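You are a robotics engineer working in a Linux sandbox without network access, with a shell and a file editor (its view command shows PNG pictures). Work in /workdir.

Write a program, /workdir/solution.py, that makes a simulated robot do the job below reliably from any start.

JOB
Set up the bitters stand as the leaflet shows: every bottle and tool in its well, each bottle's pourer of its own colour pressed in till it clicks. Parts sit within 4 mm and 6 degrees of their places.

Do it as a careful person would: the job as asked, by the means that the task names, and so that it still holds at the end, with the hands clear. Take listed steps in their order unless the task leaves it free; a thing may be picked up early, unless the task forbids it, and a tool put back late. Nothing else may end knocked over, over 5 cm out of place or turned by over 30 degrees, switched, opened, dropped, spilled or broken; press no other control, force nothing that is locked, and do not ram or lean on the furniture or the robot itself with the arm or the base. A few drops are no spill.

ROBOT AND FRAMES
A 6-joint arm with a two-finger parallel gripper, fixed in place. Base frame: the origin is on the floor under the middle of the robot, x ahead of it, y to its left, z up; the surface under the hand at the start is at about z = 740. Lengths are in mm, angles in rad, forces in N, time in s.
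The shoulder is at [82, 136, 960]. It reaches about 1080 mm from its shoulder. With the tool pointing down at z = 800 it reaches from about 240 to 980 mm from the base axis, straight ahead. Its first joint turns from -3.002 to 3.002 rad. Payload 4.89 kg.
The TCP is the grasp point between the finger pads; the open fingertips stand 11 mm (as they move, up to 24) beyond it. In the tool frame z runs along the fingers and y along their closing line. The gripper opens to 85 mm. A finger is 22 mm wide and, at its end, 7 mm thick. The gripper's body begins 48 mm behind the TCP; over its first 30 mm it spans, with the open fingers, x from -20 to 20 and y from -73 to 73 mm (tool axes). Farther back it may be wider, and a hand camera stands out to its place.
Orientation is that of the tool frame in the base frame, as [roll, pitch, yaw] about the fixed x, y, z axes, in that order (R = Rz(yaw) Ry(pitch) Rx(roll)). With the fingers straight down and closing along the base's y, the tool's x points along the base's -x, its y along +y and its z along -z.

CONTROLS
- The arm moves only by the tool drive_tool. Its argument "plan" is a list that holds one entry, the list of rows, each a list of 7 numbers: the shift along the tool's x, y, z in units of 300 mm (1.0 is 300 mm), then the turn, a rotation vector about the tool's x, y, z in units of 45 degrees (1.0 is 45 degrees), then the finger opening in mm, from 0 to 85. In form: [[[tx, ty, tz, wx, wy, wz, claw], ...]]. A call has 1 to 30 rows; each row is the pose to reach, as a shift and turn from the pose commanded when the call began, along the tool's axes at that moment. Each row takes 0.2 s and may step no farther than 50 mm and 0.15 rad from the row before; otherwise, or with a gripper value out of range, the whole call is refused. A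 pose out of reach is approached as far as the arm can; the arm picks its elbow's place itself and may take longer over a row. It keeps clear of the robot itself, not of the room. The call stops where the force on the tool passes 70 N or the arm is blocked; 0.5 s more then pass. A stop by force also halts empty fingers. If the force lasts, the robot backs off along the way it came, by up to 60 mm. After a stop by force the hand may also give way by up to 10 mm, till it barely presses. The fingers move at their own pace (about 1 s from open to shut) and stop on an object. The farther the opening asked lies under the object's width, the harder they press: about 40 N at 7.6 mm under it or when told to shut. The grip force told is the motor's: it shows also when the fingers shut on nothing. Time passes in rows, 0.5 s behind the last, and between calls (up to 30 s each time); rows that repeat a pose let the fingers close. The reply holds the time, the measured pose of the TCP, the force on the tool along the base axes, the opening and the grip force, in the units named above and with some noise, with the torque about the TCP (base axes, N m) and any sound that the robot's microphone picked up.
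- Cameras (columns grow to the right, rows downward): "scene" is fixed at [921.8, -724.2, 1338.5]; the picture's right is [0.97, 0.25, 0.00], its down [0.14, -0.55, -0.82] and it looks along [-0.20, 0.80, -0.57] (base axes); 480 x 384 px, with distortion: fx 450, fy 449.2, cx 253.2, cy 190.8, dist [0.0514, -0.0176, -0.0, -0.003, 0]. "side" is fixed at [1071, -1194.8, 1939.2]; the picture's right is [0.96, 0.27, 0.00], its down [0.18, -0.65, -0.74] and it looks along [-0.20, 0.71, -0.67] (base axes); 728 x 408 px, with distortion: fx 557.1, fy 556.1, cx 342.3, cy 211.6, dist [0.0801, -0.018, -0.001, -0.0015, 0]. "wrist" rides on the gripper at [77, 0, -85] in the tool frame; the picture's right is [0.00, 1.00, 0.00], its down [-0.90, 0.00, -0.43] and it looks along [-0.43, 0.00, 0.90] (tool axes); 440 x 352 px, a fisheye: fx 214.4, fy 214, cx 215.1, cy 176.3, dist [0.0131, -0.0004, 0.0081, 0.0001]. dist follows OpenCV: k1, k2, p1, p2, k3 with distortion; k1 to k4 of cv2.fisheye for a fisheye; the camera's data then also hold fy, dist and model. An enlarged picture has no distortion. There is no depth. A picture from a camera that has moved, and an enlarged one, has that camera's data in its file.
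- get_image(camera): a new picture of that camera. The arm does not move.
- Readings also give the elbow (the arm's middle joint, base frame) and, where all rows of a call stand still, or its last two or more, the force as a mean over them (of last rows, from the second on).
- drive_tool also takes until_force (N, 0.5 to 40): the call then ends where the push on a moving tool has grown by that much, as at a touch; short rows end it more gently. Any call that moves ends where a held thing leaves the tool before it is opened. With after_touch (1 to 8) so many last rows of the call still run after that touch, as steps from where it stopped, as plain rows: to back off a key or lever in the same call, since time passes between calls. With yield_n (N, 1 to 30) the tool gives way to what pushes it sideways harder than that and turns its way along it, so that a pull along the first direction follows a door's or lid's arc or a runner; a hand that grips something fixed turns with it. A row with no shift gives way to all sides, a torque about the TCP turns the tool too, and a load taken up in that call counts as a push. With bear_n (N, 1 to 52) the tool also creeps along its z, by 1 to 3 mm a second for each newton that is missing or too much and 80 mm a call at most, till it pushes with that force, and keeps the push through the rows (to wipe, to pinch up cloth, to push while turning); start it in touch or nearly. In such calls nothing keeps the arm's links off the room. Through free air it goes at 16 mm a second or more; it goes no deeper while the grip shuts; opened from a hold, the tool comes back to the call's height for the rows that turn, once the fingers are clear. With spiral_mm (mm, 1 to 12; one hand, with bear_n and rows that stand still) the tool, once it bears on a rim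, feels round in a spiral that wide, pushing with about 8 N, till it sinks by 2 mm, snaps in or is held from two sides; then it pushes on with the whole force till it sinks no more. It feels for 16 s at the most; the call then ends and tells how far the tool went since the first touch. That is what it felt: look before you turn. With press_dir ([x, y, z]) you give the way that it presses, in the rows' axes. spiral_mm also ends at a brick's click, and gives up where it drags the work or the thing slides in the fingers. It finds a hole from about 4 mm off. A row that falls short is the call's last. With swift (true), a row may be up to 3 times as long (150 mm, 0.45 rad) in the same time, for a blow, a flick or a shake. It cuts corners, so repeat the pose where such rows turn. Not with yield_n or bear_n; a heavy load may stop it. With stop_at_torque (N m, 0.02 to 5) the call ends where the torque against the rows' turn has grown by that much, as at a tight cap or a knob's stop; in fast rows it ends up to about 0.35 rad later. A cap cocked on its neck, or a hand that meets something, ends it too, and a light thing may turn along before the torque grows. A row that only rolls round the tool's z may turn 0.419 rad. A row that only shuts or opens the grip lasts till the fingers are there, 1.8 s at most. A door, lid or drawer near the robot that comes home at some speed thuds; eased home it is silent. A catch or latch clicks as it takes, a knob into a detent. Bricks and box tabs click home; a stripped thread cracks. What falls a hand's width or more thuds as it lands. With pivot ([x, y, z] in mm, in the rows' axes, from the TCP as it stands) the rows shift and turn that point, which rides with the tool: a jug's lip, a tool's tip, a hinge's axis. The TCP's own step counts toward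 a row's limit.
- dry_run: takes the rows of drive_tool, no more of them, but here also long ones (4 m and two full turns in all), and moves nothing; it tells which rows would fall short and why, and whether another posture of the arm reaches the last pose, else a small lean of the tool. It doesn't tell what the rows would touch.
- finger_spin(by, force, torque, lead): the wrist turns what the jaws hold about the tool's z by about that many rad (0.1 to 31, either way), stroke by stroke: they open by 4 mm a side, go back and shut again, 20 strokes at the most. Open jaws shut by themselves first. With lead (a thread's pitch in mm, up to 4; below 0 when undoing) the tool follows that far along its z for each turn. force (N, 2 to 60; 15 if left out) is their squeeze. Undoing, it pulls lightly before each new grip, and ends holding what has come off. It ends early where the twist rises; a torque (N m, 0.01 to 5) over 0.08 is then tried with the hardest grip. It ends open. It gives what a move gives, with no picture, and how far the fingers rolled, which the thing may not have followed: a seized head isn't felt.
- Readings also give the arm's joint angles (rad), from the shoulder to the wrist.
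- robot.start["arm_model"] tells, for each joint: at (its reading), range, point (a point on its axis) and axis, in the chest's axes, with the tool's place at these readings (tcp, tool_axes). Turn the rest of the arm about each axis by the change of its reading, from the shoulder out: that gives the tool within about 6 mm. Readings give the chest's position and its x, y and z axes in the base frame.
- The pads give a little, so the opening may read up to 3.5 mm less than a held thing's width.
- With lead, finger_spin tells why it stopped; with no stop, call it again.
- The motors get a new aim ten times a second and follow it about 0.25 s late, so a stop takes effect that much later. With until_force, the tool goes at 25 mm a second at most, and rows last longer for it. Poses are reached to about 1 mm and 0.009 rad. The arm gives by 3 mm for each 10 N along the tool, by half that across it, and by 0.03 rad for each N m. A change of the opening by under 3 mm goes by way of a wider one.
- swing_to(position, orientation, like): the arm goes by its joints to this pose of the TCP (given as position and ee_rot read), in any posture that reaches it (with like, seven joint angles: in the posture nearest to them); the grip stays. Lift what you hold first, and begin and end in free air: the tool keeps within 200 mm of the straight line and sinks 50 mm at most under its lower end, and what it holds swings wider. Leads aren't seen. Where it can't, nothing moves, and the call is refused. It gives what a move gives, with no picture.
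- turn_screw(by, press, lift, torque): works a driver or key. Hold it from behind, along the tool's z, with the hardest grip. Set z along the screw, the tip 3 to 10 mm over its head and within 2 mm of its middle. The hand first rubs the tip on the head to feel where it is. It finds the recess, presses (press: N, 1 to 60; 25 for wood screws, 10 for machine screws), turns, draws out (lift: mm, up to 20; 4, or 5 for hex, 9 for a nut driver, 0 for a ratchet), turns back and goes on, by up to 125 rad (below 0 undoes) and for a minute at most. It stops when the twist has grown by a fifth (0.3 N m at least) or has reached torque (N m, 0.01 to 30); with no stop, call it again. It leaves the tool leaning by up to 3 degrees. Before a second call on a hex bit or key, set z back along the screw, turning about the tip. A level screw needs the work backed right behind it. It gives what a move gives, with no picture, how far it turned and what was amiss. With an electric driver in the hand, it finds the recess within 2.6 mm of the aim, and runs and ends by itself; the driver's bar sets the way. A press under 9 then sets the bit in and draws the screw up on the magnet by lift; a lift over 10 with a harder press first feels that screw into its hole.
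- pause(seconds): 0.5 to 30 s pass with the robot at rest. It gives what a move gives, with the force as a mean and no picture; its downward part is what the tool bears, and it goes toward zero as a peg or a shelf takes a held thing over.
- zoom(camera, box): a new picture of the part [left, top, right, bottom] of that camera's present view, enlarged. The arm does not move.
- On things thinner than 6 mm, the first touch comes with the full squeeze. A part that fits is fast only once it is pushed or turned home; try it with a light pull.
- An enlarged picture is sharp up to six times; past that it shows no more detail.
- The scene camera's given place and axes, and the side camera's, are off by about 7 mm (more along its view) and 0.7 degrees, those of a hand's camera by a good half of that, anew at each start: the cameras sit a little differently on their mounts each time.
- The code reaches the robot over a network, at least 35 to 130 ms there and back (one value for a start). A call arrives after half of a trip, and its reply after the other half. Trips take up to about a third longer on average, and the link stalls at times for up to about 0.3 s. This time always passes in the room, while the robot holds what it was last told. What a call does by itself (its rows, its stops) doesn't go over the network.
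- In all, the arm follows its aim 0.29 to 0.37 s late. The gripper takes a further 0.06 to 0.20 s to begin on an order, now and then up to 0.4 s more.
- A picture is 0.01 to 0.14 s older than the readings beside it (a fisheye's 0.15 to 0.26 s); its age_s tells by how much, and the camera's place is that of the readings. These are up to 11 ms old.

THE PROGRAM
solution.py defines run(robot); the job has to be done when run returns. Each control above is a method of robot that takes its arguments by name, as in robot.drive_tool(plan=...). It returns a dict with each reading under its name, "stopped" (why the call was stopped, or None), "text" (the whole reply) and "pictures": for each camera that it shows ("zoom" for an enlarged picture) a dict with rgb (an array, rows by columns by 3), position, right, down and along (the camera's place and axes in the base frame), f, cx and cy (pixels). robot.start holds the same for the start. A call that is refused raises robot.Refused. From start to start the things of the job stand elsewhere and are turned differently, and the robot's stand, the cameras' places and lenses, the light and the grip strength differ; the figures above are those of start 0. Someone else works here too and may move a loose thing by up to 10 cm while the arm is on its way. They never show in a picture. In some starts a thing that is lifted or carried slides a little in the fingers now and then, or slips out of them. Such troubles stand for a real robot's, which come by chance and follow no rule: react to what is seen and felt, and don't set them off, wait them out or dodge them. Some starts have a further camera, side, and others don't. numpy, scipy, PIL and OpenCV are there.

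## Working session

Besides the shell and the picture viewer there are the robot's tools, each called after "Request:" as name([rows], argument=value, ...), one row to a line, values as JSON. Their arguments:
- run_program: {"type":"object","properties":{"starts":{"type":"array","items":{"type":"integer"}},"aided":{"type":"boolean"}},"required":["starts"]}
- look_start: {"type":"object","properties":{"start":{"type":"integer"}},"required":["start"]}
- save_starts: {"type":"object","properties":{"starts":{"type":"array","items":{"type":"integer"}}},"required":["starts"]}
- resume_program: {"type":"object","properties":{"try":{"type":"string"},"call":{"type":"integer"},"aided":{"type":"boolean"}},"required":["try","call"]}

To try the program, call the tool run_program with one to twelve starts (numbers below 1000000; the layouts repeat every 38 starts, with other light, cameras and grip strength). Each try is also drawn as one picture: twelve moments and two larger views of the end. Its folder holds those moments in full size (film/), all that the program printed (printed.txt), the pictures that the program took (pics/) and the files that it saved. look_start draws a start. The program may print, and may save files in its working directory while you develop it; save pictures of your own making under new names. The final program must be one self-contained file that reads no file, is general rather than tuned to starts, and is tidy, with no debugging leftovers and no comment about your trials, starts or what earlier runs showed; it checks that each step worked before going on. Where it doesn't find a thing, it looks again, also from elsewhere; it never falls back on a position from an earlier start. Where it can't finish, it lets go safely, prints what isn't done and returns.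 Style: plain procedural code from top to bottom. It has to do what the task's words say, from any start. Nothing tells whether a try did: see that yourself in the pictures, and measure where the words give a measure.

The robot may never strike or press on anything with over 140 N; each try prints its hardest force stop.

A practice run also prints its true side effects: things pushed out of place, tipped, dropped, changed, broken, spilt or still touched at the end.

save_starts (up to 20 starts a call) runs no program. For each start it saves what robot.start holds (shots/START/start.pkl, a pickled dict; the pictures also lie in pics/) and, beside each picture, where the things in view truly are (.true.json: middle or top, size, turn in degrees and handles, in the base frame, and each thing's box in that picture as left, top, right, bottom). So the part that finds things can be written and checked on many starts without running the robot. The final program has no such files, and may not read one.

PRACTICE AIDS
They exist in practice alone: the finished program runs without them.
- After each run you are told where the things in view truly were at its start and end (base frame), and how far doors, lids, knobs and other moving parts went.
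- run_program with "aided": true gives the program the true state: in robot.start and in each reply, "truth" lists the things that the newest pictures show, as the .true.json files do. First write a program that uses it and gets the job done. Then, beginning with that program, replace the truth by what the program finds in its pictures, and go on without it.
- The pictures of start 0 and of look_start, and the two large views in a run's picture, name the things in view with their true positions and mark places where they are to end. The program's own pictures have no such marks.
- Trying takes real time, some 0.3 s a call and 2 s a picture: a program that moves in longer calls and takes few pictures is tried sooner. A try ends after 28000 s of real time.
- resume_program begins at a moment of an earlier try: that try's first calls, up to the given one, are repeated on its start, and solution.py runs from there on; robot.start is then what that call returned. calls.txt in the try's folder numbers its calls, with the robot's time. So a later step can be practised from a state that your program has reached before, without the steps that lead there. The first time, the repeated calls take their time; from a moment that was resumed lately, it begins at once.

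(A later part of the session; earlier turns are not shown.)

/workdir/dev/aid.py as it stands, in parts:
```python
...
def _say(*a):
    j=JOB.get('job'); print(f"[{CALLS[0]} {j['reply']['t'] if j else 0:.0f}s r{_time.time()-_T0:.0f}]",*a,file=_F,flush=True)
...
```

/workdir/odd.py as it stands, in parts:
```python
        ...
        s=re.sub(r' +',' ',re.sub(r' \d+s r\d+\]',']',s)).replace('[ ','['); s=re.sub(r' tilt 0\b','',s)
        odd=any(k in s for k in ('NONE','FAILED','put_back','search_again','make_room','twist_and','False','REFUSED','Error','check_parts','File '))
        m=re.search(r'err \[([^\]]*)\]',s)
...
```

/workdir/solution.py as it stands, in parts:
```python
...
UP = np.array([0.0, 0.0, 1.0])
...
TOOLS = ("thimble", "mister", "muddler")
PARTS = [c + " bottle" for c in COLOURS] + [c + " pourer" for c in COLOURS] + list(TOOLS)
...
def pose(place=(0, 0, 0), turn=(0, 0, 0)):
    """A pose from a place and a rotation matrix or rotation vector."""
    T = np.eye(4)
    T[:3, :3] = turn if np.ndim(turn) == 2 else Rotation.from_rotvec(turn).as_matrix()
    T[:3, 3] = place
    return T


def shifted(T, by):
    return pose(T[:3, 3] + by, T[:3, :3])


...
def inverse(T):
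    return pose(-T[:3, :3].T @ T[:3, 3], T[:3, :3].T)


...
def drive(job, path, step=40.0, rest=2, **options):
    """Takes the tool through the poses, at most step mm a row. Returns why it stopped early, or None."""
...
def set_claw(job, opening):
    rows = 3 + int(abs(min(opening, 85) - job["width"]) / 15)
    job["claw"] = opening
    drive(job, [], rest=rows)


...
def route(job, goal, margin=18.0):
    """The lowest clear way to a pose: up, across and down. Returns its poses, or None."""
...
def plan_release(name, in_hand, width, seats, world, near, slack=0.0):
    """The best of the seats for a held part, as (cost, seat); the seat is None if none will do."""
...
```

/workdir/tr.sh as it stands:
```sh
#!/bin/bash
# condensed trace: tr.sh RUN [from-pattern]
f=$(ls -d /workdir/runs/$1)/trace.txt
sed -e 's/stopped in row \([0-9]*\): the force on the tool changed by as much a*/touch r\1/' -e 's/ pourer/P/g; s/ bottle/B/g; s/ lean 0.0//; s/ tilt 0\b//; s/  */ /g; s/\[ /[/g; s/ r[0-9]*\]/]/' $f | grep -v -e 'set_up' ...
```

View /workdir/runs/014_start242/film.png

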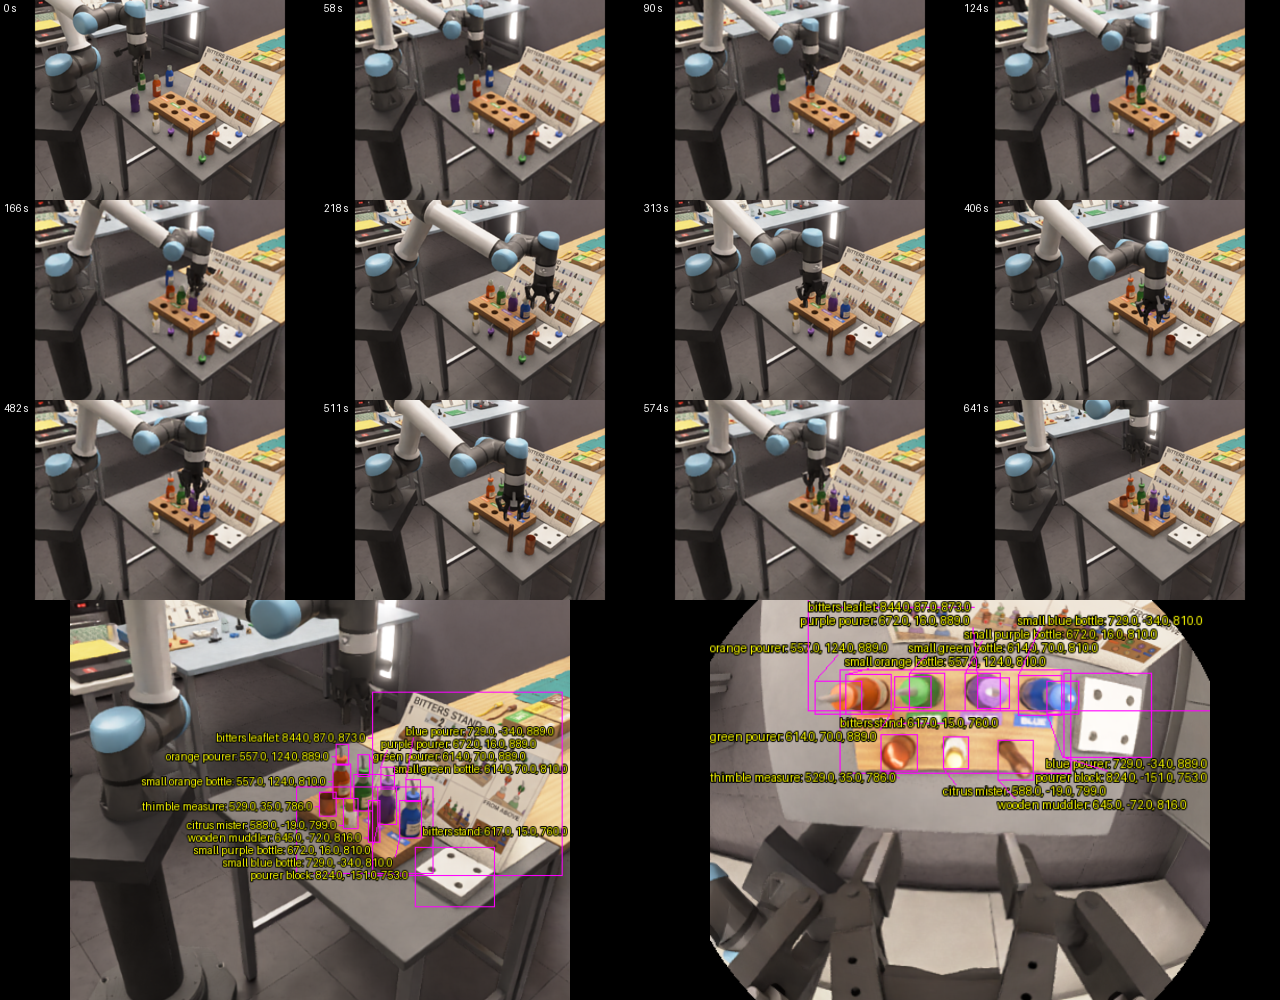

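```bash
cd /workdir && ./tr.sh 014_start242 215 300 | cut -c1-140; echo; ./tr.sh 014_start477 160 225 | cut -c1-140
```

```text
[219 405s] measure 1v 1.00 muddler [660.5 -253.2 740. ] yaw 0 err [-0.5 0.8 0.5]
[219 405s] grip > muddler cost 0.0 w21 open 39
[225 417s] grip True w20.4 tcp err [0.3 -0.3 1.2]
[226 417s] ~ stopped in row 6: the held thing left the tool; the commande [] [661.8 -252.7 921.9] [-0.4, 0.1, -0.9] w 0.0
[226 420s] carry NONE
[229 424s] search_again > ['muddler']
[240 447s] search_parts 
 0.94 muddler [661. -253.5 740. ] yaw -0 err [-0. -0.5 0.5]
[240 447s] fetch > muddler
[245 457s] measure 1v 0.95 muddler [661.2 -253.8 740. ] yaw -0 err [0.2 -0.8 0.5]
[245 457s] grip > muddler cost 0.0 w21 open 39
[252 470s] grip True w20.5 tcp err [-0.1 0.1 -0.3]
[254 472s] fit_held 1v 0.97 muddler [661.2 -254.1 794. ] lean 0.5 yaw 0 err [0.6 -0.5 0.5] change [0.1 0.1 0.5]
[255 472s] ~ stopped in row 9: the held thing left the tool; the commande [] [659.4 -158.3 930.4] [-0.7, -0.9, 0.0] w 0.0
[255 475s] travel FAILED
[255 475s] carry NONE
[258 479s] search_again > ['muddler']
[269 502s] search_parts 
 0.93 muddler [662.6 -231.1 740. ] yaw -0 err [-0.4 -0.1 0.5]
[269 502s] fetch > muddler
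[274 511s] measure 1v 0.99 muddler [662.7 -230.6 740. ] yaw -0 err [-0.3 0.4 0.5]
[274 511s] grip > muddler cost 0.0 w21 open 39
[280 523s] grip True w20.5 tcp err [0.2 0.6 -0.5]
[282 525s] fit_held 1v 0.96 muddler [662.8 -230.3 793.9] lean 0.1 yaw -0 err [-0.1 0.6 0.4] change [-0.2 0.5 0.1]
[284 529s] fit_held 1v 0.96 muddler [644.1 -70.6 802.4] lean 0.4 yaw 18 err [-0.1 1. -0.1] change [0.3 -0.4 -0.3]
[288 532s] ~ touch r11 [] [644.3 -71.5 878. ] [-0.7, 0.9, 0.2] w 20.5
[288 535s] lower left -0.0 xy [-0.2 -0.9] F [-0.21 -0.04 2.91] M [-0.02, 0.03, 0.0]
[291 538s] measure 1v 0.96 muddler [644.5 -71.4 748. ] yaw -0 err [-0.5 0.6 0.5]
[291 538s] confirm_seated muddler True
[291 538s] fetch > mister
[296 544s] measure 1v 0.99 mister [508.4 -121.8 740. ] yaw -0 err [-0.6 0.2 -0. ]
[296 544s] grip > mister cost 0.2 w32 open 50

[160 290s] measure 1v 0.94 greenP [632.9 62.9 855.1] yaw -47 err [-0.1 0.9 -0.4] yaw -47.0
[160 290s] confirm_seated greenP True
[160 290s] fetch > purpleP
[165 298s] measure 1v 0.99 purpleP [584.7 -213.7 740. ] yaw -86 err [-0.3 0.3 0.5] yaw -87.0
[165 298s] grip > purpleP cost 0.9 w30 open 48
[170 313s] grip True w30.0 tcp err [-0.2 -0.4 0.3]
[172 316s] fit_held 1v 0.95 purpleP [584.2 -212.3 882.6] lean 0.4 yaw -86 err [-0. 1.5 0.1] yaw -87.0 change [-0.3 1.1 0.3]
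[173 316s] ~ stopped in row 11: the held thing left the tool; the command [] [654.9 -96.9 934.7] [0.3, -0.1, -0.3] w 0.0
[173 319s] travel FAILED
[173 319s] carry NONE
[176 323s] search_again > ['purpleP']
[187 345s] check_parts ['purpleP']
[187 345s] search_parts 
 0.88 purpleP [605.2 -141.5 753.3] lean 86.3 yaw -154 err [-1.4 -0.1 0.4] tilt 90 yaw -142.0
[187 345s] fetch > purpleP
[194 366s] measure 1v 0.82 purpleP [605.2 -141.4 750. ] lean 88.8 yaw -141 err [-1.4 -0. -4.3] tilt 90 yaw -142.0
[198 380s] measure 2v 0.82 purpleP [605.6 -141.1 756.1] lean 89.5 yaw -142 err [-1. 0.3 1.4] tilt 90 yaw -142.0
[202 395s] measure 3v 0.82 purpleP [605.8 -141.1 755.9] lean 89.5 yaw -142 err [-0.8 0.3 1.2] tilt 90 yaw -142.0
[202 395s] grip > purpleP cost 8.7 w30 open 48 tilt 26
[207 421s] grip True w30.1 tcp err [0.2 -0.1 0.2]
[209 424s] fit_held 1v 0.96 purpleP [606.2 -141.1 905.7] lean 89.8 yaw -142 err [-0.5 0.2 0.9] tilt 90 yaw -142.0 change [0.4 -0.2 -0.4]
[211 429s] fit_held 1v 0.96 purpleP [688.8 7.8 894.3] lean 0.1 yaw -75 err [0.9 -0.2 -0.2] tilt 1 yaw -74.0 change [-0.3 0.2 -0.5]
[217 435s] ~ touch r8 ['heard: snap'] [706.8 -0.9 888.2] [0.4, -0.4, 0.6] w 30.1
[217 437s] lower left 0.1 xy [-0.1 -0.2] F [0.56 -0.09 6.03] M [0.09, 0.01, 0.0]
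[221 444s] measure 1v 0.97 purpleP [689.5 7.6 855.1] yaw -74 err [0.5 0.6 -0.4] yaw -74.0
[221 444s] confirm_seated purpleP False
[221 444s] twist_and_press > purpleP
```

```bash
cd /workdir && cat > dev/drop.py <<'E'

# ---- development only: lets parts fall to practise the recovery
_carry=carry; _DROP={}
def carry(job,seats,depth):
    if not _DROP:
        rng=np.random.default_rng(int(abs(job['world']['stand'][0,3])*1000)); _DROP['rng']=rng
        _DROP['todo']={PARTS[rng.integers(4)],TOOLS[rng.integers(3)]}|{PARTS[4+rng.integers(4)] for _ in range(rng.integers(2))}
    n,rng=job['held'],_DROP['rng']
    if n in _DROP['todo'] and job['width']>3:
        _DROP['todo'].discard(n)
        seat=plan_release(n,job['in_hand'],job['width'],seats(),job['world'],job['tcp'],1.6)[1]
        path=route(job,shifted(seat,(depth+22)*UP)@inverse(job['in_hand'])) if seat is not None else None
        if path:
            f=rng.uniform(0.1,0.9); tilt=rng.choice([0,.3,-.3,.4,-.4]) if 'pourer' not in n else 0
            drive(job,path[:max(1,int(f*len(path)))],step=30,rest=1)
            drive(job,[job['aim']@pose(turn=(0,tilt,0))],rest=1)
            _say('LETTING FALL',n,round(f,2),tilt,(job['tcp']@job['in_hand'])[:3,3].round())
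            set_claw(job,job['width']+25); set_claw(job,0)
            if job['width']<3: return None
    return _carry(job,seats,depth)
E
cat src/[a-y]_*.py dev/aid.py dev/drop.py > solution.py; python3 -c "import ast;ast.parse(open('solution.py').read())"; sed -i "s/'FAILED',/'FAILED','LETTING',/" odd.py
```

```text
(no output)
```

Request:
run_program(starts=[516,556,595,634,673,712,751,790], aided=true)

```text
start 516: the program ran to its end; ended at 3060 s after 1285 calls; force stops 0; side effects: none; picture: runs/015_start516/film.png
truly, at the start (base frame, mm): bitters stand middle [600.0, 38.0, 760.0], turned -44.0 degrees; small orange bottle middle [290.0, 133.0, 802.0], turned -156.0 degrees; small green bottle middle [421.0, 272.0, 802.0], turned 80.0 degrees; small purple bottle middle [422.0, -3.0, 802.0], turned 8.0 degrees; small blue bottle middle [384.0, 114.0, 802.0], turned -54.0 degrees; thimble measure middle [605.0, -226.0, 778.0], turned 149.0 degrees; citrus mister middle [571.0, -151.0, 791.0], turned -136.0 degrees; wooden muddler middle [673.0, -276.0, 808.0], turned 155.0 degrees; orange pourer middle [722.0, -329.0, 773.0], turned 28.0 degrees; green pourer middle [741.0, -250.0, 773.0], turned -31.0 degrees; purple pourer middle [694.0, -183.0, 773.0], turned -118.0 degrees; blue pourer middle [793.0, -282.0, 773.0], turned -9.0 degrees; bitters leaflet middle [820.0, 115.0, 873.0], turned -47.0 degrees
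truly, at the end (base frame, mm): bitters stand middle [600.0, 38.0, 760.0], turned -44.0 degrees; small orange bottle middle [540.0, 146.0, 810.0], turned -109.0 degrees; small green bottle middle [597.0, 92.0, 810.0], turned 51.0 degrees; small purple bottle middle [655.0, 37.0, 810.0], turned 24.0 degrees; small blue bottle middle [712.0, -15.0, 810.0], turned -68.0 degrees; thimble measure middle [513.0, 58.0, 786.0], turned -179.0 degrees; citrus mister middle [533.0, -65.0, 774.0], turned -12.0 degrees; wooden muddler middle [626.0, -48.0, 816.0], turned 171.0 degrees; orange pourer middle [540.0, 146.0, 889.0], turned -43.0 degrees; green pourer middle [597.0, 92.0, 889.0], turned -43.0 degrees; purple pourer middle [655.0, 37.0, 889.0], turned -44.0 degrees; blue pourer middle [712.0, -15.0, 889.0], turned -43.0 degrees; bitters leaflet middle [820.0, 115.0, 873.0], turned -47.0 degrees; pourer block middle [813.0, -141.0, 753.0], turned -45.0 degrees
Not done: mister
calls 1285 pictures 530 real 5319

start 556: the program ran to its end; ended at 5750 s after 1932 calls; force stops 0; side effects: orange pourer on the floor; muddler on the floor; picture: runs/015_start556/film.png
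truly, at the start (base frame, mm): bitters stand middle [713.0, 128.0, 760.0], turned -46.0 degrees; small orange bottle middle [715.0, 424.0, 802.0], turned -83.0 degrees; small green bottle middle [514.0, 116.0, 802.0], turned 174.0 degrees; small purple bottle middle [454.0, 175.0, 802.0], turned 104.0 degrees; small blue bottle middle [718.0, 314.0, 802.0], turned -24.0 degrees; thimble measure middle [582.0, 54.0, 778.0], turned -126.0 degrees; citrus mister middle [825.0, -225.0, 791.0], turned 135.0 degrees; wooden muddler middle [735.0, -155.0, 808.0], turned 138.0 degrees; orange pourer middle [616.0, -3.0, 773.0], turned -58.0 degrees; green pourer middle [812.0, -100.0, 773.0], turned -155.0 degrees; purple pourer middle [893.0, -133.0, 773.0], turned -66.0 degrees; blue pourer middle [779.0, -43.0, 755.0], turned -72.0 degrees
truly, at the end (base frame, mm): bitters stand middle [713.0, 128.0, 760.0], turned -46.0 degrees; small orange bottle middle [657.0, 239.0, 810.0], turned 153.0 degrees; small green bottle middle [713.0, 183.0, 810.0], turned 174.0 degrees; small purple bottle middle [766.0, 127.0, 810.0], turned 99.0 degrees; small blue bottle middle [822.0, 71.0, 810.0], turned -22.0 degrees; thimble measure middle [627.0, 152.0, 786.0], turned -111.0 degrees; citrus mister middle [680.0, 96.0, 799.0], turned 43.0 degrees; wooden muddler middle [620.0, -246.0, 12.0], turned 88.0 degrees; orange pourer middle [615.0, 642.0, 15.0], turned -35.0 degrees; green pourer middle [713.0, 183.0, 889.0], turned -46.0 degrees; purple pourer middle [766.0, 127.0, 889.0], turned -47.0 degrees; blue pourer middle [822.0, 71.0, 889.0], turned -46.0 degrees; bitters leaflet middle [963.0, 192.0, 873.0], turned -44.0 degrees; pourer block middle [920.0, -35.0, 753.0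], turned -45.0 degrees
Not done: orange pourer, muddler
calls 1932 pictures 957 real 10204

start 595: the program ran to its end; ended at 4100 s after 1599 calls; force stops 0; side effects: thimble measure on the floor; herb bitters broken; spilled 41 ml or g; something was spilt; picture: runs/015_start595/film.png
truly, at the start (base frame, mm): bitters stand middle [737.0, 63.0, 760.0], turned -47.0 degrees; small orange bottle middle [531.0, 169.0, 802.0], turned -38.0 degrees; small green bottle middle [492.0, 232.0, 802.0], turned 27.0 degrees; small purple bottle middle [393.0, 210.0, 802.0], turned 124.0 degrees; small blue bottle middle [614.0, 288.0, 802.0], turned 38.0 degrees; thimble measure middle [862.0, -134.0, 778.0], turned 131.0 degrees; citrus mister middle [877.0, -223.0, 791.0], turned 79.0 degrees; wooden muddler middle [794.0, -207.0, 808.0], turned 116.0 degrees; orange pourer middle [759.0, -147.0, 773.0], turned -123.0 degrees; green pourer middle [1026.0, -115.0, 773.0], turned -106.0 degrees; purple pourer middle [714.0, -95.0, 773.0], turned 180.0 degrees; blue pourer middle [838.0, -272.0, 773.0], turned 6.0 degrees; bitters leaflet middle [981.0, 150.0, 873.0], turned -45.0 degrees
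truly, at the end (base frame, mm): bitters stand middle [737.0, 63.0, 760.0], turned -47.0 degrees; small orange bottle middle [686.0, 175.0, 810.0], turned -39.0 degrees; small green bottle middle [-10630.0, -3067.0, -60031.0], turned 40.0 degrees; small purple bottle middle [789.0, 60.0, 810.0], turned 107.0 degrees; small blue bottle middle [844.0, 3.0, 810.0], turned 20.0 degrees; thimble measure middle [-286.0, -37.0, 20.0], turned 69.0 degrees; citrus mister middle [705.0, 32.0, 799.0], turned 107.0 degrees; wooden muddler middle [757.0, -24.0, 816.0], turned 129.0 degrees; orange pourer middle [686.0, 175.0, 889.0], turned -47.0 degrees; green pourer middle [1026.0, -115.0, 773.0], turned -106.0 degrees; purple pourer middle [789.0, 60.0, 889.0], turned -46.0 degrees; blue pourer middle [844.0, 3.0, 889.0], turned -47.0 degrees; pourer block middle [955.0, -71.0, 753.0], turned -45.0 degrees; bitters leaflet middle [981.0, 150.0, 873.0], turned -45.0 degrees
Not done: green bottle, green pourer, thimble
calls 1599 pictures 834 real 8153

start 634: the program ran to its end; ended at 2244 s after 1007 calls; force stops 0; side effects: violet bitters broken; spilled 106 ml or g; something was spilt; picture: runs/015_start634/film.png
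truly, at the start (base frame, mm): bitters stand middle [679.0, -120.0, 760.0], turned -45.0 degrees; small orange bottle middle [513.0, -188.0, 802.0], turned -31.0 degrees; small green bottle middle [660.0, 111.0, 802.0], turned 175.0 degrees; small purple bottle middle [434.0, -59.0, 802.0], turned -119.0 degrees; small blue bottle middle [550.0, 98.0, 802.0], turned -36.0 degrees; thimble measure middle [688.0, -379.0, 778.0], turned -120.0 degrees; citrus mister middle [808.0, -382.0, 791.0], turned -158.0 degrees; wooden muddler middle [766.0, -431.0, 808.0], turned 123.0 degrees; orange pourer middle [591.0, -273.0, 773.0], turned 134.0 degrees; green pourer middle [639.0, -316.0, 773.0], turned 29.0 degrees; purple pourer middle [803.0, -462.0, 773.0], turned -132.0 degrees; blue pourer middle [771.0, -325.0, 773.0], turned 45.0 degrees; bitters leaflet middle [913.0, -52.0, 873.0], turned -44.0 degrees
truly, at the end (base frame, mm): bitters stand middle [679.0, -120.0, 760.0], turned -45.0 degrees; small orange bottle middle [624.0, -9.0, 810.0], turned -1.0 degrees; small green bottle middle [678.0, -66.0, 810.0], turned 165.0 degrees; small purple bottle middle [-11397.0, -2524.0, -59999.0], turned -70.0 degrees; small blue bottle middle [789.0, -176.0, 810.0], turned -51.0 degrees; thimble measure middle [591.0, -96.0, 786.0], turned -120.0 degrees; citrus mister middle [647.0, -152.0, 799.0], turned -141.0 degrees; wooden muddler middle [702.0, -207.0, 816.0], turned 138.0 degrees; orange pourer middle [624.0, -9.0, 889.0], turned -44.0 degrees; green pourer middle [678.0, -66.0, 889.0], turned -43.0 degrees; purple pourer middle [803.0, -462.0, 773.0], turned -132.0 degrees; blue pourer middle [789.0, -176.0, 889.0], turned -47.0 degrees; bitters leaflet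 middle [913.0, -52.0, 873.0], turned -44.0 degrees; pourer block middle [884.0, -283.0, 753.0], turned -45.0 degrees
Not done: purple bottle, purple pourer
calls 1007 pictures 481 real 4653

start 673: the program ran to its end; ended at 659 s after 358 calls; force stops 0; side effects: none; picture: runs/015_start673/film.png
truly, at the start (base frame, mm): bitters stand middle [750.0, 72.0, 760.0], turned -49.0 degrees; small orange bottle middle [513.0, 141.0, 802.0], turned -61.0 degrees; small green bottle middle [551.0, 317.0, 802.0], turned -124.0 degrees; small purple bottle middle [650.0, 337.0, 802.0], turned -24.0 degrees; small blue bottle middle [591.0, 216.0, 802.0], turned 97.0 degrees; thimble measure middle [769.0, -151.0, 778.0], turned 58.0 degrees; citrus mister middle [843.0, -140.0, 791.0], turned -140.0 degrees; wooden muddler middle [850.0, -234.0, 808.0], turned 120.0 degrees; orange pourer middle [1032.0, -105.0, 773.0], turned -85.0 degrees; green pourer middle [957.0, -12.0, 782.0], turned -44.0 degrees; purple pourer middle [940.0, -160.0, 773.0], turned 131.0 degrees; blue pourer middle [698.0, -64.0, 773.0], turned -125.0 degrees
truly, at the end (base frame, mm): bitters stand middle [750.0, 72.0, 760.0], turned -49.0 degrees; small orange bottle middle [702.0, 184.0, 810.0], turned -65.0 degrees; small green bottle middle [753.0, 126.0, 810.0], turned -143.0 degrees; small purple bottle middle [805.0, 68.0, 810.0], turned -27.0 degrees; small blue bottle middle [856.0, 9.0, 810.0], turned 95.0 degrees; thimble measure middle [665.0, 101.0, 786.0], turned 47.0 degrees; citrus mister middle [715.0, 42.0, 799.0], turned -127.0 degrees; wooden muddler middle [768.0, -15.0, 816.0], turned 132.0 degrees; orange pourer middle [702.0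, 184.0, 889.0], turned -49.0 degrees; green pourer middle [753.0, 126.0, 889.0], turned -50.0 degrees; purple pourer middle [805.0, 68.0, 889.0], turned -48.0 degrees; blue pourer middle [856.0, 9.0, 889.0], turned -48.0 degrees; pourer block middle [957.0, -61.0, 753.0], turned -44.0 degrees; bitters leaflet middle [991.0, 158.0, 873.0], turned -46.0 degrees
Done: all parts are in their places.
calls 358 pictures 115 real 1420

start 712: the program ran to its end; ended at 1571 s after 633 calls; force stops 0; side effects: none; picture: runs/015_start712/film.png
truly, at the start (base frame, mm): bitters stand middle [651.0, -76.0, 760.0], turned -47.0 degrees; small orange bottle middle [416.0, 62.0, 802.0], turned 54.0 degrees; small green bottle middle [502.0, 104.0, 802.0], turned 124.0 degrees; small purple bottle middle [367.0, 139.0, 802.0], turned 92.0 degrees; small blue bottle middle [501.0, -160.0, 802.0], turned 105.0 degrees; thimble measure middle [589.0, -280.0, 778.0], turned -120.0 degrees; citrus mister middle [700.0, -292.0, 791.0], turned -41.0 degrees; wooden muddler middle [736.0, -364.0, 808.0], turned 120.0 degrees; orange pourer middle [640.0, -364.0, 773.0], turned -59.0 degrees; green pourer middle [784.0, -313.0, 773.0], turned 125.0 degrees; purple pourer middle [820.0, -410.0, 773.0], turned -10.0 degrees; blue pourer middle [866.0, -347.0, 773.0], turned 109.0 degrees
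truly, at the end (base frame, mm): bitters stand middle [651.0, -76.0, 760.0], turned -47.0 degrees; small orange bottle middle [598.0, 37.0, 810.0], turned 52.0 degrees; small green bottle middle [653.0, -22.0, 810.0], turned 106.0 degrees; small purple bottle middle [705.0, -79.0, 810.0], turned 47.0 degrees; small blue bottle middle [757.0, -135.0, 810.0], turned 118.0 degrees; thimble measure middle [565.0, -50.0, 786.0], turned -107.0 degrees; citrus mister middle [618.0, -107.0, 799.0], turned -28.0 degrees; wooden muddler middle [822.0, -338.0, 752.0], turned 67.0 degrees; orange pourer middle [598.0, 37.0, 889.0], turned -48.0 degrees; green pourer middle [653.0, -22.0, 889.0], turned -45.0 degrees; purple pourer middle [705.0, -79.0, 889.0], turned -46.0 degrees; blue pourer middle [757.0, -135.0, 889.0], turned -46.0 degrees; bitters leaflet middle [866.0, -3.0, 873.0], turned -44.0 degrees; pourer block middle [849.0, -247.0, 753.0], turned -45.0 degrees
Not done: muddler
calls 633 pictures 251 real 3054

start 751: the program ran to its end; ended at 797 s after 419 calls; force stops 0; side effects: none; picture: runs/015_start751/film.png
truly, at the start (base frame, mm): bitters stand middle [638.0, -87.0, 760.0], turned -43.0 degrees; small orange bottle middle [387.0, 49.0, 802.0], turned 39.0 degrees; small green bottle middle [601.0, 162.0, 802.0], turned 43.0 degrees; small purple bottle middle [558.0, 268.0, 802.0], turned -140.0 degrees; small blue bottle middle [501.0, -181.0, 802.0], turned 131.0 degrees; thimble measure middle [595.0, -305.0, 778.0], turned -23.0 degrees; citrus mister middle [732.0, -304.0, 791.0], turned 116.0 degrees; wooden muddler middle [683.0, -352.0, 808.0], turned 145.0 degrees; orange pourer middle [655.0, -274.0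, 773.0], turned 111.0 degrees; green pourer middle [787.0, -408.0, 773.0], turned 35.0 degrees; purple pourer middle [545.0, -224.0, 773.0], turned -63.0 degrees; blue pourer middle [859.0, -361.0, 773.0], turned 46.0 degrees
truly, at the end (base frame, mm): bitters stand middle [637.0, -88.0, 760.0], turned -43.0 degrees; small orange bottle middle [579.0, 20.0, 810.0], turned 40.0 degrees; small green bottle middle [634.0, -32.0, 810.0], turned 30.0 degrees; small purple bottle middle [691.0, -86.0, 810.0], turned 145.0 degrees; small blue bottle middle [749.0, -139.0, 810.0], turned 148.0 degrees; thimble measure middle [550.0, -67.0, 786.0], turned -44.0 degrees; citrus mister middle [607.0, -120.0, 799.0], turned 102.0 degrees; wooden muddler middle [665.0, -173.0, 816.0], turned 162.0 degrees; orange pourer middle [579.0, 20.0, 889.0], turned -42.0 degrees; green pourer middle [634.0, -32.0, 889.0], turned -43.0 degrees; purple pourer middle [691.0, -86.0, 889.0], turned -43.0 degrees; blue pourer middle [749.0, -139.0, 889.0], turned -43.0 degrees; pourer block middle [849.0, -247.0, 753.0], turned -45.0 degrees; bitters leaflet middle [870.0, 3.0, 873.0], turned -49.0 degrees
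Done: all parts are in their places.
calls 419 pictures 127 real 1658

start 790: the program ran to its end; ended at 902 s after 412 calls; force stops 0; side effects: none; picture: runs/015_start790/film.png
truly, at the start (base frame, mm): bitters stand middle [608.0, 92.0, 760.0], turned -45.0 degrees; small orange bottle middle [421.0, 334.0, 802.0], turned 108.0 degrees; small green bottle middle [636.0, 334.0, 802.0], turned -82.0 degrees; small purple bottle middle [528.0, 304.0, 802.0], turned -130.0 degrees; small blue bottle middle [351.0, 265.0, 802.0], turned -62.0 degrees; thimble measure middle [554.0, -55.0, 778.0], turned 146.0 degrees; citrus mister middle [741.0, -180.0, 791.0], turned 40.0 degrees; wooden muddler middle [627.0, -89.0, 808.0], turned 120.0 degrees; orange pourer middle [449.0, 23.0, 773.0], turned 114.0 degrees; green pourer middle [796.0, -38.0, 782.0], turned -39.0 degrees; purple pourer middle [609.0, -153.0, 773.0], turned 178.0 degrees; blue pourer middle [850.0, -82.0, 782.0], turned -39.0 degrees
truly, at the end (base frame, mm): bitters stand middle [608.0, 92.0, 760.0], turned -45.0 degrees; small orange bottle middle [552.0, 200.0, 810.0], turned 105.0 degrees; small green bottle middle [607.0, 146.0, 810.0], turned 56.0 degrees; small purple bottle middle [663.0, 92.0, 810.0], turned -156.0 degrees; small blue bottle middle [718.0, 37.0, 810.0], turned -77.0 degrees; thimble measure middle [522.0, 115.0, 786.0], turned 165.0 degrees; citrus mister middle [575.0, 59.0, 799.0], turned 55.0 degrees; wooden muddler middle [632.0, 5.0, 816.0], turned 132.0 degrees; orange pourer middle [552.0, 200.0, 889.0], turned -43.0 degrees; green pourer middle [607.0, 146.0, 889.0], turned -43.0 degrees; purple pourer middle [663.0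, 92.0, 889.0], turned -45.0 degrees; blue pourer middle [718.0, 37.0, 889.0], turned -45.0 degrees; bitters leaflet middle [838.0, 160.0, 873.0], turned -47.0 degrees; pourer block middle [801.0, -87.0, 753.0], turned -39.0 degrees; syrup pump unit middle [948.0, 424.0, 794.0], turned -135.0 degrees
Done: all parts are in their places.
calls 412 pictures 143 real 1829
```

```bash
cd /workdir; for s in 673 751 790; do python3 odd.py 015_start$s | cut -c1-150; done; python3 odd.py 015_start712 | cut -c1-150 | head -50
```

```text
== 015_start673
 0.63 greenB [549.6 321.1 740. ] yaw 0 err [-1.4 4.1 0.5]
[107] LETTING FALL blueB 0.75 0.4 [780. 30. 876.]
[108] ~ None ['heard: thud'] [734.9 7.6 995.5] [1.3, -0.5, 0.5] w 49.2
[112] search_again > ['blueB']
[123] check_parts ['blueB']
[309] LETTING FALL thimble 0.66 0.4 [672. 41. 918.]
[314] search_again > ['thimble']
[325] check_parts ['thimble']
== 015_start751
[80] LETTING FALL purpleB 0.64 0.3 [706. 70. 889.]
[81] ~ None ['heard: thud'] [669.7 56.2 1015.6] [-0.3, 0.5, 1.0] w 50.6
[85] search_again > ['purpleB']
[96] locate_fixed leaflet [873.4 6.7 740. ] yaw -50 err [3.4 3.7 -0.5] 0.78
[96] check_parts ['purpleB']
[129] lower left 2.8 xy [0.7 -0.7] F [-0.6 -0.3 -1.5] M [0.01, 0.0, 0.03]
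[352] LETTING FALL thimble 0.65 -0.3 [550. -131. 875.]
[353] ~ None ['heard: thud'] [572.4 -130.3 947. ] [-0.4, -0.1, 0.2] w 64.1
[357] search_again > ['thimble']
[368] check_parts ['thimble']
== 015_start790
 0.77 greenB [637.4 338.4 740. ] yaw 0 err [1.4 4.4 0.5]
[55] LETTING FALL greenB 0.14 -0.4 [592. 309. 913.]
[60] search_again > ['greenB']
[71] check_parts ['greenB']
 0.83 greenB [596.5 298.8 756.6] lean 77.4 yaw -87 err [2.1 -0.5 -5.7] tilt 76
[83] make_room > greenB
[91] make_room > greenB
[107] make_room > greenB
[111] measure 1v 0.80 greenB [596.1 296.6 753.5] lean 72.8 yaw -106 err [2.1 -1.3 -4. ] tilt 76
[115] measure 2v 0.65 greenB [596.4 296.1 749.3] lean 69.2 yaw -125 err [1.8 -0.6 -4.5] tilt 76
[140] measure 1v 0.60 greenB [431.1 331.1 740. ] yaw -0 err [12.1 -7.9 40.5] tilt 90
[238] fit_held 1v 0.98 orangeP [554.7 203.5 890.8] lean 0.4 yaw -44 err [0.5 1.6 0.3] tilt 1 yaw -42.0 change [1.3 1.2 -3.5]
[338] LETTING FALL muddler 0.78 0.0 [633. 6. 803.]
[343] search_again > ['muddler']
[354] check_parts ['muddler']
[391] fit_held 1v 0.97 thimble [523.2 115.1 799.3] lean 0.4 yaw 15 err [-0. 1.2 0.8] change [0.1 0.2 -2.6]
== 015_start712
[77] LETTING FALL purpleB 0.24 0.3 [466. 137. 905.]
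[78] ~ None ['heard: thud'] [432.7 120. 1029.8] [0.2, -0.7, 0.2] w 50.6
[82] search_again > ['purpleB']
[93] check_parts ['purpleB']
[99] measure 1v 0.84 purpleB [491. 148.8 754.4] lean 89.2 yaw 113 err [-2.1 -0.3 -7.8] tilt 90
[102] measure 2v 0.79 purpleB [492.8 149.9 759.7] lean 89.9 yaw -63 err [-0.2 0.8 -3.2] tilt 90
[125] lower left 28.5 xy [-0.7 -0.4] F [0.9 0.5 -2.2] M [0.01, -0.18, 0.03]
[130] lower left 27.2 xy [2.3 -0.2] F [-0.4 -0.4 -3.2] M [0.01, -0.01, -0.04]
[134] lower left 29.6 xy [1.5 1.2] F [0.1 -0.7 -3.5] M [-0.01, 0.0, -0.04]
[139] lower left 30.4 xy [-0.2 1.5] F [1.1 -0.8 1.3] M [-0.01, -0.07, -0.01]
[145] lower left 28.3 xy [-1.2 -0.5] F [0.7 1. -0.8] M [-0.03, 0.0, -0.01]
[149] lower left 28.0 xy [0.4 -1.2] F [2. -0.2 -1.8] M [0.06, -0.08, 0.02]
[258] LETTING FALL purpleP 0.61 0 [783. -208. 905.]
[259] ~ None ['heard: thud'] [782.5 -206.6 944.6] [1.1, 0.7, 0.5] w 54.2
[263] search_again > ['purpleP']
[274] check_parts ['purpleP']
[342] LETTING FALL muddler 0.33 -0.3 [758. -312. 871.]
[343] ~ None ['heard: thud'] [723.3 -295.4 996.8] [0.2, -0.6, 1.0] w 45.9
[347] search_again > ['muddler']
[359] check_parts ['muddler']
[367] make_room > muddler
[371] measure 1v 0.89 muddler [760.7 -313.4 746.6] lean 89.3 yaw 67 err [2.1 -1.2 -4.7] tilt 91
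[375] make_room > muddler
[383] make_room > muddler
[391] make_room > muddler
[395] measure 1v 0.90 muddler [754.4 -313.6 746.1] lean 86.5 yaw 62 err [-3.5 0.4 -1.7] tilt 91
[399] make_room > muddler
[403] measure 1v 0.89 muddler [760.5 -312.9 748.9] lean 90.1 yaw -112 err [2. -0.8 -3.2] tilt 91
[407] make_room > muddler
[415] make_room > muddler
[415] set_up muddler False
[483] measure 1v 0.90 muddler [759.3 -310. 760. ] lean 100.5 yaw 155 err [-2. -1.3 -4.6] tilt 91
[487] make_room > muddler
[491] measure 1v 0.90 muddler [761.1 -313.4 745. ] lean 88.7 yaw -95 err [2.5 -1.2 -5.4] tilt 91
[495] make_room > muddler
[503] make_room > muddler
[511] make_room > muddler
[519] make_room > muddler
[523] measure 1v 0.89 muddler [761.1 -313.4 745.4] lean 88.9 yaw 66 err [2.5 -1.2 -5.3] tilt 91
[527] make_room > muddler
[535] make_room > muddler
[543] make_room > muddler
[543] set_up muddler False
[560] measure 1v 0.89 muddler [756.5 -310.8 755.9] lean 95.5 yaw 83 err [-3.1 -0.3 -2.7] tilt 91
[564] make_room > muddler
[568] measure 1v 0.91 muddler [759. -312.4 746.4] lean 88.6 yaw 46 err [0.4 -0.2 -3.8] tilt 91
[572] make_room > muddler
[576] measure 1v 0.92 muddler [759.5 -314.1 755.7] lean 96.1 yaw -131 err [1.6 0.7 -3.6] tilt 91
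[580] make_room > muddler
```

```bash
cd /workdir && for s in 556 595 634; do python3 odd.py 015_start$s | cut -c1-130 | awk '/LETTING/{c=7} c>0{print; c--}'; echo; done; python3 odd.py 015_start516 | cut -c1-140 | head -40
```

```text
[33] LETTING FALL orangeB 0.35 0.4 [693. 394. 875.]
[34] ~ None ['heard: thud'] [657. 358.7 996.1] [0.7, 0.1, 0.6] w 50.1
[38] search_again > ['orangeB']
[54] measure 1v 0.84 orangeB [688.7 394.1 757.7] lean 89.2 yaw -39 err [-1.5 1.6 -4.4] tilt 90
[72] fit_held 1v 0.93 orangeB [690.6 393.2 904.1] lean 89.0 yaw 135 err [0.2 1. -1.7] tilt 90 change [-0.2 -0.2 -3.2]
[76] fit_held 1v 0.89 orangeB [713.6 -45.1 779.1] lean 88.4 yaw -46 err [-1.1 -0.8 -1.2] tilt 89 change [-1. 0.1 -3.3]
[202] LETTING FALL orangeP 0.88 0 [657. 239. 895.]
[205] fit_held 1v 0.59 orangeP [656.9 241.8 864.3] lean 0.6 yaw -46 err [-1.5 2.8 6.8] tilt 7 yaw -50.0 change [-1.1 2.3 -31.1]
[207] fit_held 1v 0.58 orangeP [659.1 225.7 862.8] lean 12.4 yaw -45 err [6.1 -18.2 -25.5] tilt 10 yaw -53.0 change [3.4 -14.1 -32
[210] fit_held 1v 0.56 orangeP [656.6 241.1 894.5] lean 1.3 yaw -46 err [6.7 -22.6 -21. ] tilt 14 yaw -53.0 change [-0.4 1. 0.2]
[214] lower left -10.9 xy [0.9 0.3] F [0.14 0.25 -0.26] M [0.02, -0.03, 0.01]
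[215] lower left -12.7 xy [0. -0.] F [0.26 0.3 -0.16] M [0.04, 0.02, -0.03]
[216] ~ None ['heard: thud'] [649.5 273.5 939.2] [0.1, -0.2, 0.7] w 40.6
[531] LETTING FALL muddler 0.21 0.4 [778. -131. 803.]
[532] ~ None ['heard: thud, thud'] [734.6 -155.6 922.9] [0.4, -0.2, -0.4] w 46.0
[536] search_again > ['muddler']
[547] check_parts ['orangeP', 'muddler']
 0.10 muddler [734. -155.5 740. ] yaw -0 err [114. 90.5 796.5] tilt 91
 0.28 orangeP [776.1 -23.7 740. ] yaw -0 err [161.1 -665.7 758.5] tilt 90 yaw -35.0
[550] check_parts ['orangeP', 'muddler']

[57] LETTING FALL greenB 0.38 0.3 [533. 215. 896.]
[58] ~ None ['heard: thud'] [504.5 189.3 1022. ] [0.1, -0.3, 0.0] w 50.4
[59] ~ None ['heard: crash'] [504.5 189.3 1022. ] [0.6, -0.6, 0.5] w 0.0
[62] search_again > ['greenB']
[73] check_parts ['greenB', 'blueB']
 0.31 greenB [889. 427.1 740. ] yaw 0 err [11519. 3494.1 60833.5] tilt 120
[78] check_parts ['greenB']
[366] LETTING FALL orangeP 0.61 0 [732. 64. 895.]
[367] ~ None ['heard: thud'] [731.9 64.3 934.5] [-0.1, -0.2, 0.7] w 54.1
[371] search_again > ['orangeP']
[382] check_parts ['greenB', 'orangeP']
 0.58 greenB [936. 444.5 750.1] lean 61.9 yaw -128 err [11533.7 3466.9 60810.5] tilt 120
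[408] set_up greenP False
[516] LETTING FALL thimble 0.11 0.3 [868. -113. 910.]
[517] ~ None ['heard: thud, thud, thud, thud'] [861.6 -134.9 982.7] [0.2, -0.2, -1.0] w 65.0
[521] search_again > ['thimble']
[532] check_parts ['thimble']
 0.19 thimble [862.1 -134.8 740.1] yaw -0 err [1148.1 -97.8 758.6] tilt 90
[536] check_parts ['thimble']
[536] search_again > {'thimble'}

[84] LETTING FALL purpleB 0.5 0.4 [594. -54. 922.]
[85] ~ None ['heard: thud'] [573.9 -100.5 1043.7] [-0.6, -0.2, -0.1] w 51.2
[86] ~ None ['heard: crash'] [573.9 -100.5 1043.7] [0.0, 0.9, -0.2] w 0.0
[89] search_again > ['purpleB']
[100] check_parts ['purpleB']
 0.05 purpleB [434.6 -59.3 740. ] yaw 0 err [11831.6 2464.7 60801.5] tilt 89
[105] check_parts ['purpleB']
[450] LETTING FALL mister 0.79 -0.3 [656. -187. 922.]
[455] search_again > ['mister']
[466] check_parts ['purpleB', 'mister']
 0.04 purpleB [434.6 -59.3 740. ] yaw 0 err [11831.6 2464.7 60801.5] tilt 89
 0.40 mister [612.2 -53.2 718.5] lean 37.0 yaw -25 err [-42.3 100.8 -71.8]
[469] check_parts ['purpleB']
[470] measure 1v 0.00 mister [624.8 -105.8 780. ] yaw -0 err [-36.2 78.2 0. ]

== 015_start516
[36] LETTING FALL orangeB 0.42 -0.3 [369. 117. 908.]
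[37] ~ None ['heard: thud'] [399. 146.3 1031. ] [0.4, 0.9, -0.5] w 49.6
[41] search_again > ['orangeB']
[52] check_parts ['orangeB']
 0.71 orangeB [234.6 179.3 758.7] lean 84.0 yaw -112 err [10.3 -33.6 3.2] tilt 91
[77] fit_held 1v 0.68 orangeB [541.4 143.6 802.2] lean 0.7 yaw 31 err [-8.1 -4.8 -0.3] tilt 8 change [-1.5 -0.9 -1.3]
[84] lower left 31.0 xy [-1.3 -0.2] F [0. 0.6 -2.2] M [0.03, 0.08, 0.01]
[86] fit_held 1v 0.66 orangeB [537.1 143.5 786.7] lean 1.5 yaw 31 err [-9.6 -5.5 -0.8] tilt 8 change [-2.5 -1.6 -0.4]
[92] lower left 31.3 xy [2.5 -1. ] F [-1.1 0.4 -0.1] M [0.01, -0.02, 0.02]
[97] lower left 31.3 xy [1.6 1.5] F [0.1 -0.6 -2.1] M [0.0, 0.04, 0.02]
[106] lower left 30.6 xy [-0.1 1.3] F [-1.5 0.3 -2.1] M [-0.05, 0.02, -0.06]
[111] lower left 30.6 xy [-2.3 0.3] F [0.8 -0.4 -1.6] M [-0.01, 0.05, 0.03]
[113] fit_held 1v 0.46 orangeB [539. 145.8 786.5] lean 0.7 yaw 31 err [-8.8 -4.5 -0. ] tilt 8 change [-0.6 -0.6 0.6]
[118] lower left 32.0 xy [-0.3 -2. ] F [-0.2 0.3 -1.4] M [-0.01, 0.02, 0.01]
[128] lower left 31.9 xy [0.5 -0.9] F [-0.3 -0.1 -2.2] M [-0.03, 0.07, -0.01]
[133] lower left 32.1 xy [2.8 1.3] F [-0.3 0.2 -1.5] M [-0.03, 0.08, 0.02]
[137] lower left 31.5 xy [1.6 1.6] F [0.7 -0.2 -1.5] M [-0.03, 0.0, 0.01]
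[139] fit_held 1v 0.58 orangeB [536.2 144.9 784.7] lean 3.5 yaw 31 err [-11.3 -6.5 -2. ] tilt 8 change [-7.4 -3.8 -1.9]
[141] lower left 29.5 xy [-2.5 3.3] F [0. 0.8 -2.1] M [-0.04, 0.05, 0.0]
[148] lower left 28.6 xy [-2.5 0.6] F [0.3 0.4 -2.3] M [-0.02, 0.04, 0.03]
[152] lower left 29.4 xy [-1.8 -2.4] F [0.2 -0.5 -1.2] M [-0.05, 0.04, 0.0]
[162] lower left 29.4 xy [1.3 -1.7] F [0.7 -0.2 1.3] M [0.01, -0.14, 0.03]
[163] put_back > 
[166] lower left 20.5 xy [-0.6 -0.8] F [-0.1 0.2 -1. ] M [0.12, 0.1, 0.0]
[190] fit_held 1v 0.86 orangeB [391.7 168.1 908.8] lean 88.0 yaw 47 err [-1. 0.7 1. ] tilt 90 change [-0.4 -0.4 -2.8]
[259] fit_held 1v 0.89 blueB [712.1 -16.5 807.1] lean 0.9 yaw -14 err [0.2 0.2 2.6] change [-0.3 -0.2 3.7]
[337] LETTING FALL purpleP 0.74 0 [672. -6. 894.]
[338] ~ None ['heard: thud'] [672.9 -6.3 933.2] [-0.3, -1.3, 0.3] w 54.6
[342] search_again > ['purpleP']
[353] check_parts ['purpleP']
[359] grip > purpleP cost 13.7 w9 open 27
[369] fit_held 1v 0.55 purpleP [670. -6. 856.9] lean 3.2 yaw -67 err [0.3 -3.3 -0.7] tilt 7 yaw -51.0 change [-2.9 0. -0.6]
[371] fit_held 1v 0.63 purpleP [652.7 38.7 893.8] lean 2.9 yaw -43 err [0.3 -2.8 -1.8] tilt 6 yaw -28.0 change [-2.3 0.2 -1.3]
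[380] lower left 15.4 xy [-0.1 -0. ] F [1.7 -0.7 1.5] M [-0.01, -0.03, 0.01]
[382] fit_held 1v 0.63 purpleP [652.4 40.1 880. ] lean 1.8 yaw -43 err [0.3 -3.5 -2.5] tilt 6 yaw -28.0 change [-1.4 0.5 -0.7]
[388] lower left 14.9 xy [0.6 0.4] F [0.4 0. 1.6] M [-0.01, 0.0, 0.01]
[397] lower left 14.9 xy [0.5 1.6] F [1.3 -0.2 2.8] M [-0.04, -0.03, 0.0]
[401] lower left 15.0 xy [-1.3 1.2] F [0.8 0.5 1.3] M [0.03, 0.0, 0.02]
[407] lower left 14.8 xy [-1.3 0.4] F [0.3 -0.3 0.7] M [-0.01, 0.02, -0.02]
```

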